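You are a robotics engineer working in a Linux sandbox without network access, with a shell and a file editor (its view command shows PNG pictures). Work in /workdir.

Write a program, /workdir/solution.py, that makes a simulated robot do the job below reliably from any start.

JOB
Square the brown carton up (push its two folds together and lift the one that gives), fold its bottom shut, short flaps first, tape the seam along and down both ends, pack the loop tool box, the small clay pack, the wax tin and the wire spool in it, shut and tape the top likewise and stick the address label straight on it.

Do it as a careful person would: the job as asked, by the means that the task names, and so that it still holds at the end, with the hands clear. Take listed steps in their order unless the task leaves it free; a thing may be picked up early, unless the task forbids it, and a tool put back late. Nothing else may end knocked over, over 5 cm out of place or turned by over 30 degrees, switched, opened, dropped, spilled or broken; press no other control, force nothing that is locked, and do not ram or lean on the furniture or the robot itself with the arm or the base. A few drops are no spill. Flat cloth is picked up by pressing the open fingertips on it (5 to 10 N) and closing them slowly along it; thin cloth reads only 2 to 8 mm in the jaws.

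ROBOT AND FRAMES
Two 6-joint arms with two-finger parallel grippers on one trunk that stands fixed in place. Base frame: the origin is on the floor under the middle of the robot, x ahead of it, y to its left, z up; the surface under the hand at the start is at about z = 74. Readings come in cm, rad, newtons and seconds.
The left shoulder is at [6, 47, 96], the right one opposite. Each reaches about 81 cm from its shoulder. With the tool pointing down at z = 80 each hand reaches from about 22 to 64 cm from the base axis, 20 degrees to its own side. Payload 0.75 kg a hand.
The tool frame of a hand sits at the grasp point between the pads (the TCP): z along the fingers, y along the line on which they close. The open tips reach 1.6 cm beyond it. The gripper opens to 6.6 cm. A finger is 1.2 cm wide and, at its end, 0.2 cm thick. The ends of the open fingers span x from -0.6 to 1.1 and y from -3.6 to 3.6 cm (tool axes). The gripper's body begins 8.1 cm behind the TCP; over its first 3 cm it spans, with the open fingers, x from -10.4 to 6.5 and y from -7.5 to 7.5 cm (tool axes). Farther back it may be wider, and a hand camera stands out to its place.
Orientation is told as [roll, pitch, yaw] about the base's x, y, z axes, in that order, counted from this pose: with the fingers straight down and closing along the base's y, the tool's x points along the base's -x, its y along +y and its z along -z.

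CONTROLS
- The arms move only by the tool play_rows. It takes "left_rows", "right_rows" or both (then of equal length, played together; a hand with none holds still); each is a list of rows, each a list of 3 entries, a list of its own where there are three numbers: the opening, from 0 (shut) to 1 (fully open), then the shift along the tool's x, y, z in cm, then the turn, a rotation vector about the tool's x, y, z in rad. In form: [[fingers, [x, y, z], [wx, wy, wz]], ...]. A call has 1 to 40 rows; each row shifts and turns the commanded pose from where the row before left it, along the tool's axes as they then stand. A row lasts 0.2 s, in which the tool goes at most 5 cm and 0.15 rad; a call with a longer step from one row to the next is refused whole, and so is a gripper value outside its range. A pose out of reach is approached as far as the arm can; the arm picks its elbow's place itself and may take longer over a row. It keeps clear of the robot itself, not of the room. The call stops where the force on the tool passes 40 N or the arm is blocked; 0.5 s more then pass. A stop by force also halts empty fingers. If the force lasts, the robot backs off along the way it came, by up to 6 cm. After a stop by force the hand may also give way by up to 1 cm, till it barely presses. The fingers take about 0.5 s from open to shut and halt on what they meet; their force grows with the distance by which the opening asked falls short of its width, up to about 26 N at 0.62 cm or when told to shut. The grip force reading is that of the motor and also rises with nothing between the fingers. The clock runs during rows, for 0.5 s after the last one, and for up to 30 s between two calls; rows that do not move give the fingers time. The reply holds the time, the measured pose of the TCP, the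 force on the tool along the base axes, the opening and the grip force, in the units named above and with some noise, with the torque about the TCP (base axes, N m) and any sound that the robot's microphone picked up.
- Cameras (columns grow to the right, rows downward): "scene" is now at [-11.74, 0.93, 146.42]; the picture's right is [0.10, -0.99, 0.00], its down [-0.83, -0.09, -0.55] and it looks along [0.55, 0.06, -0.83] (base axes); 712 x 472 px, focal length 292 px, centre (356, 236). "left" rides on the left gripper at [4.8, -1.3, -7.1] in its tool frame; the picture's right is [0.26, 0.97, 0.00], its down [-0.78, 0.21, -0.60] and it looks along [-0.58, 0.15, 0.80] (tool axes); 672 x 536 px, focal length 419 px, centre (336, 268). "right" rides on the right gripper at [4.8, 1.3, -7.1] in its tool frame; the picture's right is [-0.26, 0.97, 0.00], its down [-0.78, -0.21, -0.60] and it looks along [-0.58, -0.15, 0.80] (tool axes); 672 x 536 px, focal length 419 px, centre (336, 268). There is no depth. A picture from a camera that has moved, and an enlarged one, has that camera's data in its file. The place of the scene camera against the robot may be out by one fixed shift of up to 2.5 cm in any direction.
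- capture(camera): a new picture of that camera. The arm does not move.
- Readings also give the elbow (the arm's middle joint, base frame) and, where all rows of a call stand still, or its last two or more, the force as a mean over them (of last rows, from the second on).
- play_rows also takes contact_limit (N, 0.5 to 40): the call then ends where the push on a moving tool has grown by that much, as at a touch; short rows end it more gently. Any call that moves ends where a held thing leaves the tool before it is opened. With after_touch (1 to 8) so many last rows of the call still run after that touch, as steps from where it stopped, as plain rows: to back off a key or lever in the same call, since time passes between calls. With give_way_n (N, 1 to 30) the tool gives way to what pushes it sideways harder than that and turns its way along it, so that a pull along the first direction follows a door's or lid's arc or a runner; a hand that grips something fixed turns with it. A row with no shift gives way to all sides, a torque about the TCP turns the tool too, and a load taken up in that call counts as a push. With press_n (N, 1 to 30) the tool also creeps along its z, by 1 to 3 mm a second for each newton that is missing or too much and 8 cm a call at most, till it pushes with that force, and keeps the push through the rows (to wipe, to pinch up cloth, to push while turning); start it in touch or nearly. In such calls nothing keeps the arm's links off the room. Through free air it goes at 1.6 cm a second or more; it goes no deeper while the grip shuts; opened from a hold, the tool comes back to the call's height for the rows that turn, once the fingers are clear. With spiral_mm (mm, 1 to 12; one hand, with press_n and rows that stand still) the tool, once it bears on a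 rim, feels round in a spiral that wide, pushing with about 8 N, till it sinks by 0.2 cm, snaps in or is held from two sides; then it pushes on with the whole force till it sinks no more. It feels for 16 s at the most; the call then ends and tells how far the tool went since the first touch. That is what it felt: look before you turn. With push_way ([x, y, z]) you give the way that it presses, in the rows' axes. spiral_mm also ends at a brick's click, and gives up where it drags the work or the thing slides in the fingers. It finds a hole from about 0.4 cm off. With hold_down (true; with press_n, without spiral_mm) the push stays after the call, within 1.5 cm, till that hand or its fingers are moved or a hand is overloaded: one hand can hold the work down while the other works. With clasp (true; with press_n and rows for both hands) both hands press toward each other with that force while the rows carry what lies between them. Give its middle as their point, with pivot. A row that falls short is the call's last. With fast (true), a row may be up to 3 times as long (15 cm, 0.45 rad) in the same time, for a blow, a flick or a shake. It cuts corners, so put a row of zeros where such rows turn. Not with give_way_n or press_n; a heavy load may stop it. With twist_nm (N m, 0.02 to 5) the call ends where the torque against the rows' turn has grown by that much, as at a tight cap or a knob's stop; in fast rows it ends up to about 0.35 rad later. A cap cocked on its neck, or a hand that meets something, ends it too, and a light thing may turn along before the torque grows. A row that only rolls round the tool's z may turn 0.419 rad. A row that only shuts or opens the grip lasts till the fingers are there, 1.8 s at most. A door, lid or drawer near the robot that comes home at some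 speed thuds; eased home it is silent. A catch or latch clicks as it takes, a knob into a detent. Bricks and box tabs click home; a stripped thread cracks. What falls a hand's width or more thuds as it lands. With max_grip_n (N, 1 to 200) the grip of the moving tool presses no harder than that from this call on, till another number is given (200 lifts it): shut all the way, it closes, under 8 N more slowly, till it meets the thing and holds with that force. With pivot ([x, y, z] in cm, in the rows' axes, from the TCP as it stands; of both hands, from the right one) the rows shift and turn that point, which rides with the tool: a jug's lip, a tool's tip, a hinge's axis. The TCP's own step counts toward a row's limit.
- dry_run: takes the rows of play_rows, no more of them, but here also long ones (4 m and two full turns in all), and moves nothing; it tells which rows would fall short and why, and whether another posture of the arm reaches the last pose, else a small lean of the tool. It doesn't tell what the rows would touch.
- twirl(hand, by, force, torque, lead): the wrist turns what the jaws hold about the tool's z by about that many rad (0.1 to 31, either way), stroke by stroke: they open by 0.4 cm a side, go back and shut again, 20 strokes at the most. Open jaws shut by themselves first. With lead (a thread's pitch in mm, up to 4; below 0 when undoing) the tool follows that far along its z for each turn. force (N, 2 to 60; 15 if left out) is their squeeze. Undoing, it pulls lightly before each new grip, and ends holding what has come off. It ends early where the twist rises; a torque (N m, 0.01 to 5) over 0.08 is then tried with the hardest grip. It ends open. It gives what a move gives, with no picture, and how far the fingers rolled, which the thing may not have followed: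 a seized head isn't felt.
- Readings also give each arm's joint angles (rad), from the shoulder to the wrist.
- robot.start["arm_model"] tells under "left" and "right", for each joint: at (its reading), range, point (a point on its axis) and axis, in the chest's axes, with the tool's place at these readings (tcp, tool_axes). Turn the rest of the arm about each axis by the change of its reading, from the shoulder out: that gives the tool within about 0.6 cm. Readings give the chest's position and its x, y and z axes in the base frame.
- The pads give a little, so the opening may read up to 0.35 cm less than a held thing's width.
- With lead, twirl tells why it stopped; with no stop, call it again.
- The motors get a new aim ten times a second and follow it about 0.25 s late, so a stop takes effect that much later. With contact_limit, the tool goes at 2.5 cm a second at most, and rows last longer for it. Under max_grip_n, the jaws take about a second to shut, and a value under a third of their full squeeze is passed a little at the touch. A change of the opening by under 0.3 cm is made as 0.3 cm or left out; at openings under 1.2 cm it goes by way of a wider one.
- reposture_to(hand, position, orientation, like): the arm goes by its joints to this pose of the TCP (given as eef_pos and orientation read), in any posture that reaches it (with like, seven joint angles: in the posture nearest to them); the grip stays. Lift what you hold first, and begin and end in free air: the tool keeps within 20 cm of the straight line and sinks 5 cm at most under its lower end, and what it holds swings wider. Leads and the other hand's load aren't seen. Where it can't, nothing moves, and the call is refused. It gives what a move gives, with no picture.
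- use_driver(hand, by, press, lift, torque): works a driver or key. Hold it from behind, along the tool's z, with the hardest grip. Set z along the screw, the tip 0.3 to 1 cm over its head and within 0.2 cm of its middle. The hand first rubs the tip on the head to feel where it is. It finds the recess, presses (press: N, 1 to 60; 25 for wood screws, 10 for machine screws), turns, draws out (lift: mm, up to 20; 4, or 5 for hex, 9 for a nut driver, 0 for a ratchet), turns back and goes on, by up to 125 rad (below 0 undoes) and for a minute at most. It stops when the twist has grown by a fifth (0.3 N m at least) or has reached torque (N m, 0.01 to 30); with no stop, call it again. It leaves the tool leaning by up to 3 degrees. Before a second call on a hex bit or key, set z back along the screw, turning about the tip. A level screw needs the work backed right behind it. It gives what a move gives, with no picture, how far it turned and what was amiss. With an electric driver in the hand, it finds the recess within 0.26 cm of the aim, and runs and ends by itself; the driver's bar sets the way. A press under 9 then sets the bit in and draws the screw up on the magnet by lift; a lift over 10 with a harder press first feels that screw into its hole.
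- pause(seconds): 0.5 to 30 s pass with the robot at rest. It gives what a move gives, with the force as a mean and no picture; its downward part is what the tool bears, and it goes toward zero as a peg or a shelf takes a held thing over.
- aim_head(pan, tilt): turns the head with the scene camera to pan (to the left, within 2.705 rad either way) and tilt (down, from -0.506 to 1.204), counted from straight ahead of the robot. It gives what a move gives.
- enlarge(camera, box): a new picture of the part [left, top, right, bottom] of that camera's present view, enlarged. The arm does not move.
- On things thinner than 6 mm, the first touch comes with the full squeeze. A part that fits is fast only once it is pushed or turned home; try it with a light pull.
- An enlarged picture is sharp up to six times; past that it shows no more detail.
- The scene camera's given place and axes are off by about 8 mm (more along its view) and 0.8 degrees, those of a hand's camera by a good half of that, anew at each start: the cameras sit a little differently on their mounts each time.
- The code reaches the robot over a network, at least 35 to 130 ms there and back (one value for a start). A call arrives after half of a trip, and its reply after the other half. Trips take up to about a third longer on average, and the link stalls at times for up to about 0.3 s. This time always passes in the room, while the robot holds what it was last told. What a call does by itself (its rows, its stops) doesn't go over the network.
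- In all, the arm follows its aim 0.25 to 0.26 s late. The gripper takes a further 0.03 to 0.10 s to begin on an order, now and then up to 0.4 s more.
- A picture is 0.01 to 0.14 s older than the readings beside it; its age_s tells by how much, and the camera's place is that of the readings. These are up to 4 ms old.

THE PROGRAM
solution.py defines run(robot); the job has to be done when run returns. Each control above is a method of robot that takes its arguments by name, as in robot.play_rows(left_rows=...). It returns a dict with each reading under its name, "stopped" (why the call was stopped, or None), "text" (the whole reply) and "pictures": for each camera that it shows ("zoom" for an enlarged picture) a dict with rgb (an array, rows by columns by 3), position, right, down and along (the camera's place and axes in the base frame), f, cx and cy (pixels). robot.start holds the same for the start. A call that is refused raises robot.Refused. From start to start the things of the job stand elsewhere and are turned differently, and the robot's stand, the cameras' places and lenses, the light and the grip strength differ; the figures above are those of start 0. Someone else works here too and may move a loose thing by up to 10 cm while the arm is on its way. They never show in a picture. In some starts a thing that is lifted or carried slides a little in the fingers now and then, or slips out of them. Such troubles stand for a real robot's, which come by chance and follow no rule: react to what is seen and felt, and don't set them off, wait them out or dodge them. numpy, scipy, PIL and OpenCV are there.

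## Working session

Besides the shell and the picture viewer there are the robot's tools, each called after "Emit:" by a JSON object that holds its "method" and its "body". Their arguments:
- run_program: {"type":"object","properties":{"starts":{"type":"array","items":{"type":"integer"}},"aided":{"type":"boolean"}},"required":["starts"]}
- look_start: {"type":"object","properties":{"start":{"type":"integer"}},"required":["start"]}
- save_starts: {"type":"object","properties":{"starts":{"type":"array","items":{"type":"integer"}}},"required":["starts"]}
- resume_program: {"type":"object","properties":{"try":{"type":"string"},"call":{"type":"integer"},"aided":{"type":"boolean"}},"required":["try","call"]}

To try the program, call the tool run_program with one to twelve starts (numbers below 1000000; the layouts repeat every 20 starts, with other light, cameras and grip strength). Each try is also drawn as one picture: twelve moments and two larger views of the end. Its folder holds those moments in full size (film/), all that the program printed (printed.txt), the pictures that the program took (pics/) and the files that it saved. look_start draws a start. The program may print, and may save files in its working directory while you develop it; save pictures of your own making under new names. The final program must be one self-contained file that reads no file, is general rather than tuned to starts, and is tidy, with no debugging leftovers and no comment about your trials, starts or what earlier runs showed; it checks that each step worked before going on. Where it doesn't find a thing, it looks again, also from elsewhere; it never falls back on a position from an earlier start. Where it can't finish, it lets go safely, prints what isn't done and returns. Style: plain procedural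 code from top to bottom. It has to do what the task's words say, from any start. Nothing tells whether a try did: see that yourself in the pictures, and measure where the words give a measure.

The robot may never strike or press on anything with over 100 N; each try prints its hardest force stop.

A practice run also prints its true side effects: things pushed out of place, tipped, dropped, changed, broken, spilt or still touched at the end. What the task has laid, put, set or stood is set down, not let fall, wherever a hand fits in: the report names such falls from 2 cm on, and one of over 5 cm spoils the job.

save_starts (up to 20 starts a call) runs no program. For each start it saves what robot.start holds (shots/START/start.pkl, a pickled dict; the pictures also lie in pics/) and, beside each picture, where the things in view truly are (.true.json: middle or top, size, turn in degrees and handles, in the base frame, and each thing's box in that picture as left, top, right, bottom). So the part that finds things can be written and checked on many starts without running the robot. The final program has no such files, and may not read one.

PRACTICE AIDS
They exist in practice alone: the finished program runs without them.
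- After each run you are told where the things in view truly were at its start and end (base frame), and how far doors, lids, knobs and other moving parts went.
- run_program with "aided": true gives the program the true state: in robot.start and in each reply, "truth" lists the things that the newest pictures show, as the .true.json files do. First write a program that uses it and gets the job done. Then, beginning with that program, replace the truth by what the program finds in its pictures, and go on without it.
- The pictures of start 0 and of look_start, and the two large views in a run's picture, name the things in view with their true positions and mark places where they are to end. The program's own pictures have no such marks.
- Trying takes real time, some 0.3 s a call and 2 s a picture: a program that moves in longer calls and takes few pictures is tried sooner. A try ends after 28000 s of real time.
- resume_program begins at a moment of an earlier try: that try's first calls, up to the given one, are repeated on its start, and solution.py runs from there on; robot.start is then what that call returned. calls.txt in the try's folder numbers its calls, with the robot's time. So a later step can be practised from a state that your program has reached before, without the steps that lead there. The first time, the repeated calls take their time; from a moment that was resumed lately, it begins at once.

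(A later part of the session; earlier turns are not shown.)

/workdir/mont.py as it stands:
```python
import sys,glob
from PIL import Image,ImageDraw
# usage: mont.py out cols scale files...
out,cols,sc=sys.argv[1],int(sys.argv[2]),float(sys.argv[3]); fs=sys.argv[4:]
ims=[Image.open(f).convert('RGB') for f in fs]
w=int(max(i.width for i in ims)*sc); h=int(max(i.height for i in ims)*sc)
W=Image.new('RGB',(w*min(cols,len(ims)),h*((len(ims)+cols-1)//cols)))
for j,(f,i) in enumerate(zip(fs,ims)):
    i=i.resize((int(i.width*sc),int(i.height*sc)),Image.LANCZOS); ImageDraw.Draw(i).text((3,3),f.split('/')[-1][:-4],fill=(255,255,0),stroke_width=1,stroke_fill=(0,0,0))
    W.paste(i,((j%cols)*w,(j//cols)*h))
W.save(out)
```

View /workdir/v/a.png

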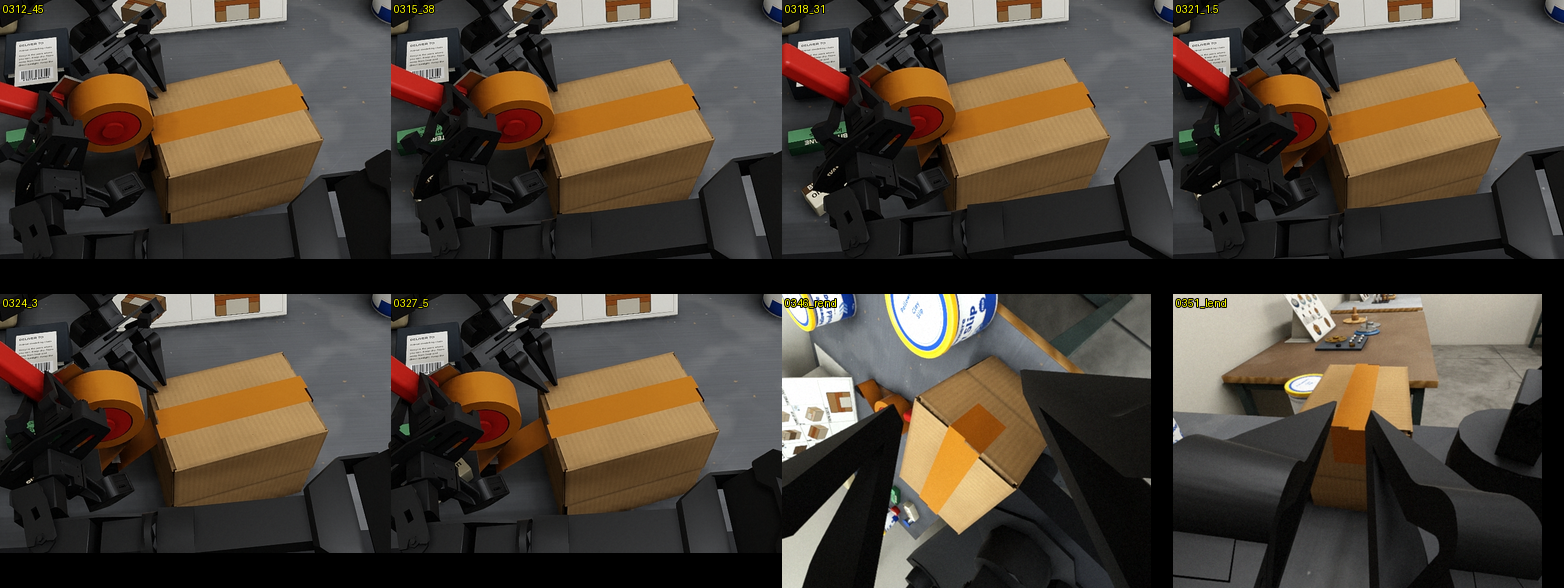

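```bash
cd /workdir; cat dev/motion.py
```

```text
import re

import cv2
import numpy as np
from scipy.ndimage import map_coordinates
from scipy.optimize import least_squares
from scipy.spatial.transform import Rotation as Rot

HANDS = ('left', 'right')
TABLE = 74.0
UP = np.array([0.0, 0.0, 1.0])
DOWN = np.diag([-1.0, 1.0, -1.0])
SHOULDER = {'left': np.array([6.0, 47.0, 96.0]), 'right': np.array([6.0, -47.0, 96.0])}
SIGN = {'left': -1, 'right': 1}
Q_LOW = np.array([-3.054, -1.815, 0.035, -3.054, -1.8326, -3.054])
Q_HIGH = np.array([3.054, 1.2217, 3.1067, 3.054, 2.199, 3.054])
HAND_LENGTH = 19.97
TIP = np.array([0.25, 0.0, 1.56])
STIFFNESS = np.array([140.0, 290.0, 450.0, 65.0, 180.0, 20.0])
SAG = np.radians([0.0, 0.19, 0.075, 0.55, 0.25, 0.0])
FRICTION = np.radians([0.17, 0.35, 0.25, 0.26, 0.22, 0.18])
LOAD_FRICTION = np.radians([0.0, 0.085, 0.06, 0.0, 0.0, 0.0])
S = {}


class Failure(Exception):
    pass


# ---------------------------------------------------------------- geometry

def vec(*v):
    return np.array(v, float)


def unit(v):
    return np.asarray(v, float) / np.linalg.norm(v)


def turn(v):
    return Rot.from_rotvec(np.asarray(v, float)).as_matrix()


def rotvec(R):
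    return Rot.from_matrix(R).as_rotvec()


def cos_sin(degrees):
    return np.cos(np.radians(degrees)), np.sin(np.radians(degrees))


def rx(degrees):
    c, s = cos_sin(degrees)
    return np.array([[1, 0, 0], [0, c, -s], [0, s, c]])


def ry(degrees):
    c, s = cos_sin(degrees)
    return np.array([[c, 0, s], [0, 1, 0], [-s, 0, c]])


def rz(degrees):
    c, s = cos_sin(degrees)
    return np.array([[c, -s, 0], [s, c, 0], [0, 0, 1]])


def axes(z, x=None, y=None):
    """The rotation with the given z axis whose x (or y) axis is nearest to the given one."""
    z = unit(z)
    if x is None:
        x = np.cross(y, z)
    x = unit(np.asarray(x, float) - z * np.dot(x, z))
    return np.stack([x, np.cross(z, x), z], 1)


# ---------------------------------------------------------------- the arms

def links(hand, q):
    """Joint axes, elbow, wrist and the tool's axes."""
    s, d = SIGN[hand], np.degrees(q)
    upper = rz(s * d[0]) @ ry(d[1])
    fore = upper @ ry(d[2])
    rolled = fore @ rz(s * d[3])
    R = rolled @ ry(d[4]) @ rz(s * d[5])
    elbow = SHOULDER[hand] + upper @ vec(6, 0, 30)
    hinges = np.array([s * UP, upper[:, 1], upper[:, 1], s * fore[:, 2], rolled[:, 1], s * R[:, 2]])
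    return hinges, elbow, elbow + 30 * fore[:, 2], R


def fk(hand, q):
    _, _, wrist, R = links(hand, q)
    return wrist + HAND_LENGTH * R[:, 2], R


def ik(hand, p, R, flip=1):
    """Joint angles for a pose, with the wrist bent to the side given by flip."""
    s = SIGN[hand]
    w = np.asarray(p) - HAND_LENGTH * R[:, 2] - SHOULDER[hand]
    upper, kink = np.hypot(6, 30), np.arctan2(6, 30)
    c = np.clip((w @ w - upper ** 2 - 900) / (60 * upper), -1, 1)
    bend = np.arccos(c)
    q0 = np.arctan2(w[1], w[0])
    q1 = np.arctan2(np.hypot(w[0], w[1]), w[2]) - np.arctan2(30 * np.sin(bend), upper + 30 * c) - kink
    M = (rz(np.degrees(q0)) @ ry(np.degrees(q1 + bend + kink))).T @ R
    return vec(s * q0, q1, bend + kink, s * np.arctan2(flip * M[1, 2], flip * M[0, 2]),
               flip * np.arccos(np.clip(M[2, 2], -1, 1)), s * np.arctan2(flip * M[2, 1], -flip * M[2, 0]))


def slack(q):
    """How far a posture is from the joints' ends, the stretched arm and the straight wrist."""
    return min((q - Q_LOW).min(), (Q_HIGH - q).min(), q[2] - 0.45, abs(q[4]) - 0.15, 2.0 - q[4])


def ease(hand, path, flip=1):
    """The least slack along a path; below zero also where the wrist would have to spin round."""
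    q = np.array([ik(hand, *point[:2], flip) for point in path])
    return min(min(slack(a) for a in q), 1 - np.abs(np.diff(q, axis=0)).max(initial=0))


def leverage(hand, q, point):
    """Rows: the torque in N m at each joint for 1 N at the point."""
    hinges, elbow, wrist, _ = links(hand, q)
    roots = np.array([SHOULDER[hand], SHOULDER[hand], elbow, elbow, wrist, wrist])
    return np.cross(hinges, point - roots) / 100


def weight(hand, q):
    """The torque of the arm's own weight at each joint."""
    _, elbow, wrist, R = links(hand, q)
    parts = ((2, 7.8, 0.35 * SHOULDER[hand] + 0.65 * elbow), (3, 2.9, 0.6 * elbow + 0.4 * wrist),
             (4, 3.9, 0.2 * elbow + 0.8 * wrist), (6, 7.8, wrist + R @ vec(-1, 0, 9)))
    return -sum(load * leverage(hand, q, centre)[:, 2] * (np.arange(6) < last) for last, load, centre in parts)


def note(reply):
    S['read'].update({key: value for key, value in reply.items() if key != 'pictures'})
    return reply


def read_pose(hand):
    r = S['read']
    return np.array(r[hand + '_eef_pos']), Rot.from_euler('xyz', r[hand + '_orientation']).as_matrix() @ DOWN


def read_joints(hand):
    return np.delete(S['read'][hand + '_joint angles'], 2)


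def joints(hand):
    return read_joints(hand) + S[hand]['offset']


def pose(hand):
    return fk(hand, joints(hand))


def tip(hand):
    p, R = pose(hand)
    return p + R @ TIP


def width(hand):
    return S['read'][hand + '_width']


def force(hand):
    return np.array(S['read'][hand + '_contact_force'])


def begin(robot):
    S.clear()
    S['read'] = {}
    note(robot.start)
    for hand in HANDS:
        S[hand] = dict(offset=np.zeros(6), mount=np.zeros(6), grip=1.0, load=None, contact=TIP, carrying=False,
                       sent=read_pose(hand))
        rest(hand)


def rest(hand):
    """Takes the place where the arm stands for its aim."""
    arm = S[hand]
    arm.update(aim=pose(hand), q=joints(hand), way=np.zeros(6), trim=np.zeros(6), push=np.zeros(3), strain=np.zeros(6),
               goal=(*arm['sent'], arm['grip']))


def command(hand, q):
    """The pose to ask for so that the soft, rubbing joints come to rest at q, bearing their load and pushing as wanted."""
    arm = S[hand]
    p, R = fk(hand, q)
    strain = leverage(hand, q, p + R @ arm['contact']) @ arm['push'] / STIFFNESS
    if arm['load'] is not None:
        strain += arm['load'][0] * leverage(hand, q, p + R @ arm['load'][1])[:, 2] / STIFFNESS
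    arm.update(way=np.clip(arm['way'] + (q - arm['q'] + strain - arm['strain']) / 0.004, -1, 1), q=q, strain=strain)
    torque = weight(hand, q)
    lead = arm['way'] * (FRICTION + LOAD_FRICTION * np.abs(torque)) - SAG * torque + strain + arm['trim']
    return fk(hand, q - arm['offset'] + lead)


def swing(robot, hand, p, R):
    """Goes to a pose by the joints, through free air, never below the straight line."""
    arm = S[hand]
    start, goal = arm['q'], ik(hand, p, R)
    low, path = arm['aim'][0][2], []
    for t in np.linspace(0, 1, 2 + int(np.abs((goal - start) * vec(2, 2, 1.5, 1, 1, 1)).max() / 0.12))[1:]:
        place, facing = fk(hand, start + (goal - start) * t)
        place[2] = max(place[2], low + (p[2] - low) * t)
        path.append((place, facing))
    arm['trim'] = np.zeros(6)
    return play(robot, {hand: path})


def line(a, b, step=2.0, angle=0.1, count=None):
    w = rotvec(a[1].T @ b[1])
    if count is None:
        count = int(max(1, np.ceil(np.linalg.norm(b[0] - a[0]) / step), np.ceil(np.linalg.norm(w) / angle)))
    return [(a[0] + (b[0] - a[0]) * t, a[1] @ turn(w * t)) for t in np.arange(1, count + 1) / count]


def play(robot, paths, **options):
    """Leads the hands along lists of poses, in step with each other; a pose may carry an opening and a push.

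    Gives None, or why the motion was cut short."""
    hands, goals = tuple(paths) if options else HANDS, []
    for k in range(max(len(path) for path in paths.values())):
        for hand, path in paths.items():
            arm, point = S[hand], path[min(k, len(path) - 1)]
            arm.update(zip(('aim', 'grip', 'push'), (point[:2], *point[2:])))
            arm['goal'] = (*command(hand, ik(hand, *arm['aim'], np.sign(arm['q'][4]))), float(np.clip(arm['grip'], 0, 1)))
        goals.append({hand: S[hand]['goal'] for hand in hands})
    while goals:
        trail, done = {hand: [S[hand]['sent']] for hand in hands}, []
        for k, goal in enumerate(goals):
            pieces = max(len(line(trail[hand][-1], goal[hand], 4.8, 0.145)) for hand in hands)
            done += [k] * (pieces - 1) + [k + 1]
            for hand in hands:
                trail[hand] += [(p, R, goal[hand][2]) for p, R in line(trail[hand][-1], goal[hand], count=pieces)]
        rows = {hand + '_rows': [[b[2], (a[1].T @ (b[0] - a[0])).tolist(), rotvec(a[1].T @ b[1]).tolist()]
                                 for a, b in zip(poses, poses[1:41])] for hand, poses in trail.items()}
        reply = note(robot.play_rows(**rows, **options))
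        why, last = reply['stopped'], min(40, len(done))
        if not why and 'out of reach' in reply['text']:
            for hand in paths:
                anchor(robot, hand)
            return 'out of reach'
        for hand in hands:
            S[hand]['sent'] = sent_after_stop(hand, trail[hand], why) if why else trail[hand][last][:2]
        if why and 'left the tool' in why and not any(S[hand]['carrying'] for hand in paths):
            row = re.search(r'row (\d+)', why)
            goals = goals[min(done[min(int(row[1]), last) - 1 if row else last - 1], len(goals) - 1):]
        elif why:
            for hand in paths:
                rest(hand)
            return why
        else:
            goals = goals[done[last - 1]:]
    return None


def anchor(robot, hand):
    """Makes the commanded pose known again by sending the arm to where it stands."""
    r, S[hand]['sent'] = S['read'], read_pose(hand)
    try:
        note(robot.reposture_to(hand=hand, position=list(r[hand + '_eef_pos']), orientation=list(r[hand + '_orientation']),
                                like=list(r[hand + '_joint angles'])))
    except robot.Refused:
        pass
    rest(hand)


def sent_after_stop(hand, poses, why):
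    row = re.search(r'row (\d+)', why)
    if not row or "row's line" not in why:
        return read_pose(hand)
    a, b = poses[int(row[1]) - 1:int(row[1]) + 1]
    d = b[0] - a[0]
    t = (read_pose(hand)[0] - a[0]) @ d / max(d @ d, 1e-9)
    return a[0] + t * d, a[1] @ turn(rotvec(a[1].T @ b[1]) * np.clip(t, 0, 1))


def move(robot, hand, p=None, R=None, step=2.0, angle=0.1, **options):
    a = S[hand]['aim']
    b = (a[0] if p is None else np.array(p, float), a[1] if R is None else R)
    return play(robot, {hand: line(a, b, step, angle)}, **options)


def shift(robot, hand, d, **options):
    return move(robot, hand, S[hand]['aim'][0] + np.asarray(d, float), **options)


def grip(robot, hand, opening, rows=2, **options):
    S[hand]['grip'] = opening
    return play(robot, {hand: [S[hand]['aim']] * rows}, **options)


def pushing(hand, push, rows=6):
    """The path on which a hand stays where it is and its push changes to the given force."""
    arm = S[hand]
    return [(*arm['aim'], arm['grip'], f) for f in np.linspace(arm['push'], push, rows + 1)[1:]]


def press(robot, hand, push, rows=6):
    return play(robot, {hand: pushing(hand, push, rows)})


def settle(robot, *hands, within=0.15, times=3):
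    """Trims the commands till the hands stand at their aims."""
    for _ in range(times):
        off = [h for h in hands if within < np.linalg.norm(pose(h)[0] - S[h]['aim'][0]) < 4]
        if not off:
            break
        for hand in off:
            arm = S[hand]
            error = arm['q'] - joints(hand)
            worth = np.abs(error) > 0.0015
            arm['way'] = np.where(worth, np.sign(error), arm['way'])
            arm['trim'] = arm['trim'] + error * worth
        play(robot, {hand: [S[hand]['aim']] * 2 for hand in off})
```

```bash
cd /workdir; cat dev/job.py; cat solution.py; cat dev/dbg.py; cat see.sh
```

```text
from vision import *

SIDE = {'left': 1, 'right': -1}
OTHER = {'left': 'right', 'right': 'left'}
LEFT = vec(0, 1, 0)
HALF_LENGTH, HALF_WIDTH = 11.15, 7.65


def at(point, R, *opening):
    """The pose that puts the fingertips at a point."""
    return (point - R @ TIP, R, *opening)


def leaning(toward, degrees, x):
    """The tool pointing down, with its wrist leant toward a side."""
    c, s = cos_sin(degrees)
    return axes(-s * np.asarray(toward) - c * UP, x=x)


def approach(robot, hand, p, R, opening=None, by=None):
    """Comes to a pose from a point a little off it, from behind and above if none is given."""
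    if opening is not None:
        S[hand]['grip'] = opening
    swing(robot, hand, p + (3 * UP - 5 * R[:, 2] if by is None else by), R)
    move(robot, hand, p, step=1.5)
    settle(robot, hand)


def withdraw(robot, hand, back=6, up=3):
    shift(robot, hand, up * UP - back * S[hand]['aim'][1][:, 2])


def park(robot, *hands):
    for hand in hands:
        swing(robot, hand, PARK[hand], DOWN)


def on_long_flap(hand, box, along, angle, tilt=None, gap=0):
    """The pose with the jaws astride a long flap: the near one for the left hand, the far one for the right.

    Angles count inward from upright; with a gap, the inner finger lies on the flap."""
    (c, u, w), k = box, SIDE[hand]
    flap, tool = (np.array(cos_sin(a)) @ [UP, k * w] for a in (angle, angle if tilt is None else tilt))
    R = axes(-np.array(cos_sin(18 + 4 * along if hand == 'left' else 48)) @ [tool, k * u], x=u)
    point = c - k * HALF_WIDTH * w + along * k * u + (4.5 + 0.3 * gap) * flap
    return at(point - gap / 2 * R[:, 1] * np.sign(k * w @ R[:, 1]), R, gap / 6.6)


def pinch_long_flap(robot, hand, box, along, angle):
    p, R, _ = on_long_flap(hand, box, along, angle)
    approach(robot, hand, p, R, 0.6, -8 * R[:, 2])
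    grip(robot, hand, 0, 4)


def let_go(robot, hand):
    grip(robot, hand, 0.5, 3)
    withdraw(robot, hand, 7, 1)


def carry_box(robot, hand, box, goal):
    """Takes the light carton, held by a flap, to another place."""
    p, R = S[hand]['aim']
    angle = np.degrees(np.arctan2(np.cross(box[1], goal[1])[2], box[1] @ goal[1]))
    play(robot, {hand: [(box[0] + t * (goal[0] - box[0]) + rz(t * angle) @ (p - box[0]) + min(1, 5 * t, 5 - 5 * t) * 0.8 * UP,
                         rz(t * angle) @ R) for t in np.linspace(0, 1, 16)[1:]]})
    settle(robot, hand)


def through(keys, count=5):
    """Points on the straight lines from key to key."""
    return [point for a, b in zip(keys, keys[1:]) for point in np.linspace(a, b, count + 1)[1:]]


def between(box, goal, t):
    u = unit(box[1] + t * (goal[1] - box[1]))
    return box[0] + t * (goal[0] - box[0]), u, np.cross(u, UP)


def bend_long_flaps(robot, box, goal, along, start, angle):
    """Bends the two pinched long flaps alike, taking the carton to its goal meanwhile, and eases them back."""
    keys = [(start, start, 0)] + ([(angle, angle, 0)] if angle > -30 else [(-28, -28, 0), (-30, -28, 3.5), (angle, -28, 3.5)])
    play(robot, {hand: [on_long_flap(hand, between(box, goal, min(1, k / 10)), along, *key)
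                        for k, key in enumerate(through(keys, 12))] for hand in HANDS})
    DEBUG(robot, 'bent', *HANDS)
    note(robot.pause(seconds=4))
    keys = [keys[-1], (0.45 * angle, 0.45 * angle, keys[-1][2])]
    play(robot, {hand: [on_long_flap(hand, goal, along, *key) for key in through(keys, 8)] for hand in HANDS})


def over_short_hinge(hand, box, inward, height, lean, gap):
    """The pose that puts the inner fingertip at a place measured from the hinge of the hand's short flap."""
    (c, u, w), k = box, SIDE[hand]
    R = leaning(k * u, lean, k * w)
    point = c + k * (HALF_LENGTH - inward) * u + (height - 0.4) * UP - (3.2 if hand == 'left' else 5) * w
    return at(point + gap / 2 * R[:, 1] * np.sign(k * u @ R[:, 1]), R, gap / 6.6)


def fold_short_flap(robot, hand, box):
    """Pushes a short flap in next to the near wall, then nips it against its wall so that it will stay level."""
    keys = [(-2.4, 5.8, 30, 0), (0, 6, 30, 0), (3.6, 5.2, 30, 0), (5.4, 3.6, 20, 0), (5.6, 2.6, 14, 6.6), (5.5, -0.9, 14, 6.6),
            (4.7, -2.1, 14, 5.8), (3.2, -2.8, 14, 4.2), (1.3, -2.8, 14, 1.35)]
    approach(robot, hand, *over_short_hinge(hand, box, *keys[0]), 6 * UP + SIDE[hand] * box[1])
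    for i, j in ((0, 2), (2, 4), (4, 5), (5, 7), (7, 8)):
        play(robot, {hand: [over_short_hinge(hand, box, *key) for key in through(keys[i:j + 1])]})
        DEBUG(robot, j, hand)


def release_short_flaps(robot, box):
    note(robot.pause(seconds=10))
    keys = [(1.3, -2.8, 14, 1.35), (3, -2, 14, 4.2), (3, 2, 14, 4.6), (1, 9, 14, 4.6)]
    play(robot, {hand: [over_short_hinge(hand, box, *key) for key in through(keys)] for hand in HANDS})


def press_long_flaps(robot, box):
    """Pushes both half-shut long flaps down at once, so that the carton stays where it is."""
    c, u, w = box

    def arc(hand, angle):
        k, (cos, sin) = SIDE[hand], cos_sin(angle)
        r = np.interp(angle, [0, 90], [6.2, 5.2])
        point = c + k * (HALF_WIDTH - r * sin + cos) * w + (r * cos + 0.3 * sin) * UP
        return at(point, leaning(k * LEFT, 45, vec(-1, 0, 0)))
    for hand in HANDS:
        approach(robot, hand, *arc(hand, 8), 0, 6 * UP + 3 * SIDE[hand] * w)
    for lo, hi in ((8, 45), (45, 70), (70, 104)):
        play(robot, {hand: [arc(hand, a) for a in np.linspace(lo, hi, 9)[1:]] for hand in HANDS})
        DEBUG(robot, hi, *HANDS)
    note(robot.pause(seconds=6))
    play(robot, {hand: [arc(hand, a) for a in np.linspace(100, 30, 9)] for hand in HANDS})
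    for hand in HANDS:
        withdraw(robot, hand, 5, 4)


def hold_seam(robot, box):
    """Holds both long flaps down with the open left hand, one finger on each."""
    c, u, w = box
    R = leaning(u, 45, -u)
    path = [at(c + 6 * u + (5.3 * cos + 0.6) * UP, R, min(1, (HALF_WIDTH - 5.3 * sin - 0.2) / 3.3))
            for cos, sin in map(cos_sin, np.linspace(40, 90, 10))]
    approach(robot, 'left', *path[0], 3 * UP)
    play(robot, {'left': [(*point, -k * 0.8 * UP) for k, point in enumerate(path)]})
    press(robot, 'left', -HOLD * UP)


HOLD = 18
ROLLER, ROLL, GUN_LOAD = vec(-17.8, -3.17, -0.7), vec(-7.8, 2.8, -0.7), (3.8, vec(-8.5, 1.4, -0.4))


def gun_facing(yaw, pitch, lean):
    c, s = cos_sin(lean)
    return rz(yaw) @ ry(pitch) @ axes([1, 0, 0], x=[0, s, c])


def gun_rising(handle, yaw):
    """The way from the gun lying on its side to the gun standing on its nose, the table bearing it all the while."""
    path = []
    for turned, pitch, lean, dx, dy in through([(-90, 90, -90, 0, 0), (-63, 50, -75, 4, -1), (-40, 20, -42, 9, -1)], 10):
        R = gun_facing(yaw + turned, pitch, lean)
        z, p = R[2], handle + rz(yaw - 5) @ vec(dx, dy, 0)
        flat = vec(z[0], z[1], 0) / (np.hypot(z[0], z[1]) + 0.02)
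        p[2] = TABLE + 0.2 - min((c - r * flat - 2.7 * np.sign(z[2]) * UP) @ z for c, r in ((ROLLER, 1.9), (ROLL, 5.3)))
        path.append((p, R))
    return path


def take_gun(robot, handle, yaw):
    approach(robot, 'right', handle + 4 * UP, rz(yaw) @ DOWN, 0.8, 8 * UP)
    move(robot, 'right', handle, step=1)
    grip(robot, 'right', 0, 4)
    play(robot, {'right': gun_rising(handle, yaw)})
    S['right'].update(load=GUN_LOAD, contact=ROLLER)
    move(robot, 'right', S['right']['aim'][0] + vec(-3, 0, 14), gun_facing(-25, 5, -15))


def return_gun(robot, handle, yaw):
    path = gun_rising(handle, yaw)[::-1] + [(handle, rz(yaw) @ DOWN)]
    move(robot, 'right', path[0][0] + vec(-3, 0, 14), gun_facing(-25, 5, -15))
    move(robot, 'right', *path[0])
    S['right'].update(load=None, contact=TIP)
    play(robot, {'right': path})
    grip(robot, 'right', 0.8, 3)
    shift(robot, 'right', 12 * UP)


def roller_pose(box, along, height, lean, facing=0, push=0, twist=0):
    """The pose that puts the gun's roller on a place of the seam, measured from its right end.

    Facing tells the surface there: -90 on the right wall, 0 on top and 90 on the left wall.
    Twist is the angle by which the hand is turned ahead of the gun."""
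    c, u, w = box
    R, normal = axes(w, x=np.array(cos_sin(lean)) @ [UP, u]), np.array(cos_sin(facing)) @ [UP, u]
    return c + (along - SEAM / 2) * u + (height + 0.2) * UP + 1.25 * normal - R @ ROLLER, R @ rz(twist), 0, -push * normal


def pried():
    """The angle by which the gun's handle has levered the jaws open."""
    return np.clip(35 * (width('right') - S['handle'] - 0.03), 0, 25)


def roll_on(robot, box, keys):
    """Leads the roller through keys, offset along the surface by what the soft arm has been straying."""
    normal = np.array(cos_sin(keys[-1][3])) @ [UP, box[1]]
    S['drift'] -= normal * (normal @ S['drift'])
    play(robot, {'right': [(p + S['drift'], *rest) for p, *rest in (roller_pose(box, *key) for key in keys)]})


def roll(robot, box, keys):
    """Rolls the gun from key to key in short pieces, steering by the readings."""
    for a, b in zip(keys, keys[1:]):
        pieces = int(np.ceil((np.abs(np.subtract(b, a)) / vec(2.5, 2, 12, 45, 20)).max()))
        for part in np.split(np.array(through([a, b], 5 * pieces)), pieces):
            roll_on(robot, box, [(*key, pried()) for key in part])
            (p, R), (q, Q) = roller_pose(box, *part[-1])[:2], pose('right')
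            S['drift'] = np.clip(S['drift'] + 0.7 * (p + R @ ROLLER - q - Q @ rz(-pried()) @ ROLLER), -2.5, 2.5)
            DEBUG(robot, part[-1].round(1), 'right', quiet=True)
        DEBUG(robot, b)


SEAM = 22.7


def hold_far_flap(robot, box):
    """Bears on the carton with the left hand, beside the gun's way."""
    c, u, w = box
    side = unit(0.6 * w + 0.45 * u)
    R = leaning(side, 48, -side)
    approach(robot, 'left', *at(c + 5.5 * w + 7.5 * u + 1.8 * UP, R), 0.25, 5 * UP + 3 * u)
    shift(robot, 'left', -1.0 * UP, step=0.5)
    press(robot, 'left', -12 * UP)


def DEBUG(robot, *a, **k): pass
import sys; sys.path.insert(0,'/workdir/dev')
from dbg import *
import job; from job import *
G=vec(1.0,.3,0); V=vec(34,-7,88)
def DEBUG(robot,tag,*hands,quiet=False):
    if quiet:
        c,u,w=S['box']; p,R=pose('right'); O=c-11.35*u+.2*UP; r=p+R@rz(-pried()*S.get('sg',1))@ROLLER-O
        take(robot,'scene'); g=TT['red tape gun']; C,Hd=np.array(g['centre'])+G,np.array(g['handles'][0])+G
        d=R.T@(Hd-C); ang=np.degrees(np.arctan2(d[1],d[0])-np.arctan2(-1.85,9.29)); t=C+R@rz(ang)@(vec(-17.8,-3.17,0)-vec(-3.77,1.83,0))-O
        log(tag,'at',vec(r@u,r@w,r[2]).round(1),'true',vec(t@u,t@w,t[2]).round(1),'pry',round(-ang),round(pried()),'C',(R.T@(C-p)).round(1),'T',round(np.dot(S['read']['right_wrist_torque'],w),2),'Fz',force('right')[2],'d',S['drift'].round(1)); return
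    if hands: st(tag,*hands)
    if S.get('pics'): snap(robot,str(tag).replace(' ',''),V,19)
    c=TT['brown carton inside']
    if S.get('was')!=(c['top'],c['yaw']): angles(tag)
    S['was']=(c['top'],c['yaw'])
job.DEBUG=DEBUG
def hinge(name): t=TT['brown carton '+name]; return np.array(t['pivot'])+G
def frame(robot,end='bottom'):
    take(robot,'scene')
    b,f=hinge(f'back {end} flap'),hinge(f'front {end} flap'); ax=np.array(TT[f'brown carton back {end} flap']['axis'])
    u=unit(ax*[1,1,0]*np.sign(ax[1])); w=np.cross(u,UP); c=min(b,f,key=lambda p:p@w)+7.65*w; c[2]=91.2 if end=='bottom' else 84.1; log('frame',c,np.degrees(np.arctan2(-u[0],u[1]))); return c,u,w
def stand(robot): pass
def place(robot):
    let_go(robot,'right'); park(robot,'right')
    box=frame(robot); u=rz(11)@LEFT; goal=vec(33.5,-9.5,box[0][2]),u,np.cross(u,UP)
    pinch_long_flap(robot,'left',box,4.5,0); carry_box(robot,'left',box,goal); DEBUG(robot,'placed','left')
def flare(robot):
    box=frame(robot); S['pics']=1; pinch_long_flap(robot,'right',box,4.5,0); bend_long_flaps(robot,box,box,4.5,0,-28); let_go(robot,'right'); DEBUG(robot,'flared'); S['pics']=0
def shortr(robot):
    fold_short_flap(robot,'right',frame(robot))
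def shortl(robot):
    let_go(robot,'left'); box=frame(robot)
    fold_short_flap(robot,'left',box); release_short_flaps(robot,box); DEBUG(robot,'rest')
def station(z): u=rz(11)@LEFT; return vec(33.5,-9.5,z),u,np.cross(u,UP)
def bend(robot):
    box=frame(robot); S['pics']=0
    for h in HANDS: log(h,ease(h,[on_long_flap(h,box,6.5,a) for a in range(-28,52,4)])); pinch_long_flap(robot,h,box,6.5,-11)
    bend_long_flaps(robot,box,station(box[0][2]),6.5,-11,50)
    for h in HANDS: let_go(robot,h)
    DEBUG(robot,'rest')
def longs(robot):
    take(robot,'scene'); assert min(TT[f'brown carton {k} bottom flap']['now'] for k in ('left','right'))>80
    press_long_flaps(robot,frame(robot)); park(robot,'right'); hold_seam(robot,frame(robot)); DEBUG(robot,'held','left')
def gun(robot):
    assert min(TT[f'brown carton {k} bottom flap']['now'] for k in ('front','back'))>85
    take_gun(robot,vec(40.8,-45.15,76.3),5); box=S['box']=frame(robot); S['pics']=1
    move(robot,'right',*roller_pose(box,-2,-5.5,-32,-90)[:2]); settle(robot,'right'); DEBUG(robot,'ready','right'); log(S['right']['trim'])
P=14
def Q(robot,tag): DEBUG(robot,tag,quiet=True); DEBUG(robot,tag)
def tape1(robot):
    S['pics']=0
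    S['drift']=np.zeros(3); S['right']['trim']*=0; S['handle']=width('right'); box=S['box']
    roll(robot,box,[(-2,-5.5,-32,-90,0),(-1,-4.5,-32,-90,0),(-.3,-4.5,-32,-90,0)])
    roll_on(robot,box,through([(-.3,-4.5,-32,-90,0,0),(0,-4.2,-32,-90,6,7)],4)+through([(0,-4.2,-32,-90,6,7),(0,0,-32,-90,6,15)],9)+through([(0,0,-32,-90,6,15),(0,3,-32,-90,3,15)],5)); Q(robot,'wall')
    roll(robot,box,[(0,1.5,-32,0,0),(1.5,1.5,-20,0,0),(1.5,0,-15,0,P),(4,0,5,0,P),(9,0,10,0,P)])
def side(robot):
    assert abs(TT['brown carton inside']['top'][1]+10.2)<1
    box=S['box']; press(robot,'left',0*UP); shift(robot,'left',4*UP+5*box[1]); hold_far_flap(robot,box); DEBUG(robot,'side','left')
def tape2(robot):
    box=S['box']
    roll(robot,box,[(9,0,10,0,P),(20,0,15,0,P),(SEAM-.3,0,25,0,P),(SEAM+.3,0,45,45,5),(SEAM,-.5,52,90,2)]); S['sg']=-1
    roll_on(robot,box,through([(SEAM,-.5,52,90,2,pried()),(SEAM,-1,52,90,6,-7)],4)+through([(SEAM,-1,52,90,6,-7),(SEAM,-6.5,52,90,6,-18)],11)); Q(robot,'wall')
def cut(robot):
    S['pics']=1
    box=S['box']
    for a,b in ((52,45),(45,38),(38,31)):
        roll_on(robot,box,through([(SEAM,-6.5,a,90,6,-18),(SEAM,-6.5,b,90,6,-18)],4)); Q(robot,b)
    for a,b in ((0,1.5),(1.5,3),(3,5)):
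        roll_on(robot,box,through([(SEAM+a,-6.5,31,90,0,-10),(SEAM+b,-6.5,31,90,0,-10)],3)); Q(robot,b)
def view(robot,hand,P,sight,d,tag):
    best=None
    for a in range(0,360,15):
        R=axes(sight,x=[.3,1,.1])@rz(a)@FACING[hand].T; p=P-unit(sight)*d-R@LENS[hand]; s=slack(ik(hand,p,R))-.3*abs(ik(hand,p,R)[3])+.02*p[2]
        if best is None or s>best[0]: best=(s,p,R)
    swing(robot,hand,*best[1:]); robot.pause(seconds=.5); snap(robot,tag,cam=hand); park(robot,hand)
def ends(robot,end='bottom'):
    c,u,w=frame(robot,end)
    view(robot,'right',c-11*u-2*UP,u-.8*UP+.2*w,28,'rend'); view(robot,'left',c+11*u-2*UP,-u-.8*UP+.2*w,28,'lend')
def back(robot):
    box=S['box']; press(robot,'left',0*UP); shift(robot,'left',14*UP+box[2]); shift(robot,'left',6*UP+14*box[1]); park(robot,'left'); assert not shift(robot,'right',11*UP)
    move(robot,'right',*roller_pose(box,5,6,10)[:2]); move(robot,'right',*roller_pose(box,-8,4,-15)[:2]); S['pics']=0
    return_gun(robot,vec(40.8,-45.15,76.3),5); park(robot,'right'); take(robot,'scene'); log(TT['red tape gun']); ends(robot)
def run(robot): drive(robot,[stand,place,flare,shortr,shortl,bend,longs,gun,tape1,side,tape2,cut,back])
import pickle,json,os,sys,traceback
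import numpy as np
from vision import *
np.set_printoptions(precision=2,suppress=True,linewidth=200)
class Counter:
    def __init__(s,robot,n=0): s._r=robot; s.n=n; s.start=robot.start; s.Refused=robot.Refused
    def __getattr__(s,name):
        f=getattr(s._r,name)
        def g(**k):
            s.n+=1
            r=f(**k)
            if 'truth' in r: T.clear(); T.update({t['name']:t for t in r['truth']}); TT.update(T)
            if r.get('stopped'): log(f'  [{s.n}] STOP',r['stopped'][:150])
            extra=[l for l in r['text'].split('\n') if l and not l.startswith(('left_','right_','time_s','chest','head pan','right joints','left joints','stopped','stops so','taken')) and 'times; it has' not in l and 'the force is the mean' not in l]
            if extra and name!='dry_run': log(f'  [{s.n}] TEXT',extra)
            return r
        return g
T={}; TT={}; REC=[]
_log=[None]
def log(*a):
    if _log[0] is None: _log[0]=open('log.txt','w')
    print(*a,file=_log[0],flush=True)
def st(tag,*hands):
    for h in hands or HANDS:
        REC.append((tag,h,S[h]['sent'],read_joints(h),force(h),np.array(S['read'][h+'_wrist_torque']),S[h]['way'].copy())); pickle.dump(REC,open('rec.pkl','wb'))
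        p,R=pose(h); a=S[h]['aim']
        log(tag,h[0],'tip',tip(h).round(1),'e',(p-a[0]).round(1),'er',np.degrees(rotvec(R@a[1].T)).round(0),'F',force(h).round(0),'w',width(h),'q',joints(h).round(1))
def snap(robot,tag,P=None,h=25,cam='scene'):
    p=close_up(robot,np.array(P,float),h) if cam=='scene' and P is not None else take(robot,cam)
    keep(p,f'{robot.n:04d}_{tag}')
    return p
def keep(p,name):
    os.makedirs('s',exist_ok=True)
    cv2.imwrite(f's/{name}.png',p['rgb'][:,:,::-1]); pickle.dump(({k:v for k,v in p.items() if k!='rgb'},dict(T)),open(f's/{name}.pkl','wb'))
def fetch(f):
    p,t=pickle.load(open(f[:-4]+'.pkl','rb')); p['rgb']=cv2.imread(f)[:,:,::-1].copy(); p['T']=t; return p
def angles(tag):
    d={''.join(w[0] for w in n[13:].replace(' flap','').split()):t['now'] for n,t in T.items() if 'now' in t and 'carton' in n}
    c=T.get('brown carton inside')
    log(tag,' '.join(f'{k}={d[k]:.0f}' for k in sorted(d,key=lambda k:k[::-1])), (c['top'],c['yaw']) if c else '')
def drive(robot,stages):
    resumed=robot.start.get('time_s',1)!=0
    if resumed:
        src,name=open('/workdir/resume.txt').read().split()[:2]
        n,state,t,tt=pickle.load(open(f'/workdir/runs/{src}/ck_{name}.pkl','rb'))
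        robot=Counter(robot,n); S.clear(); S.update(state); [(S[h].setdefault('carrying',False),S[h].setdefault('contact',TIP),S[h].setdefault('strain',np.zeros(6)),S[h].setdefault('push',np.zeros(3)),S[h].setdefault('goal',(*S[h]['sent'],S[h]['grip']))) for h in HANDS]; T.update(t); TT.update(tt)
        names=[s.__name__ for s in stages]
        stages=stages[names.index(name)+1:]
    else:
        robot=Counter(robot); begin(robot); T.update({t['name']:t for t in robot.start.get('truth',[])}); TT.update(T)
    try:
        for s in stages:
            s(robot)
            pickle.dump((robot.n,S,T,TT),open(f'ck_{s.__name__}.pkl','wb'))
            log('== done',s.__name__,'call',robot.n,'t',S['read']['time_s'])
    except Exception:
        log(traceback.format_exc()); print('EXC',traceback.format_exc()[-300:])
#!/bin/bash
# see.sh [cols] [scale] [glob] : log + montage of newest run
d=$(ls -d /workdir/runs/* | sort -V | tail -1); echo $d; cat $d/log.txt | cut -c1-260 | tail -${TAIL:-70}
rm -f /workdir/v/a.png; python3 /workdir/mont.py /workdir/v/a.png ${1:-3} ${2:-0.7} $d/s/${3:-*}.png
```

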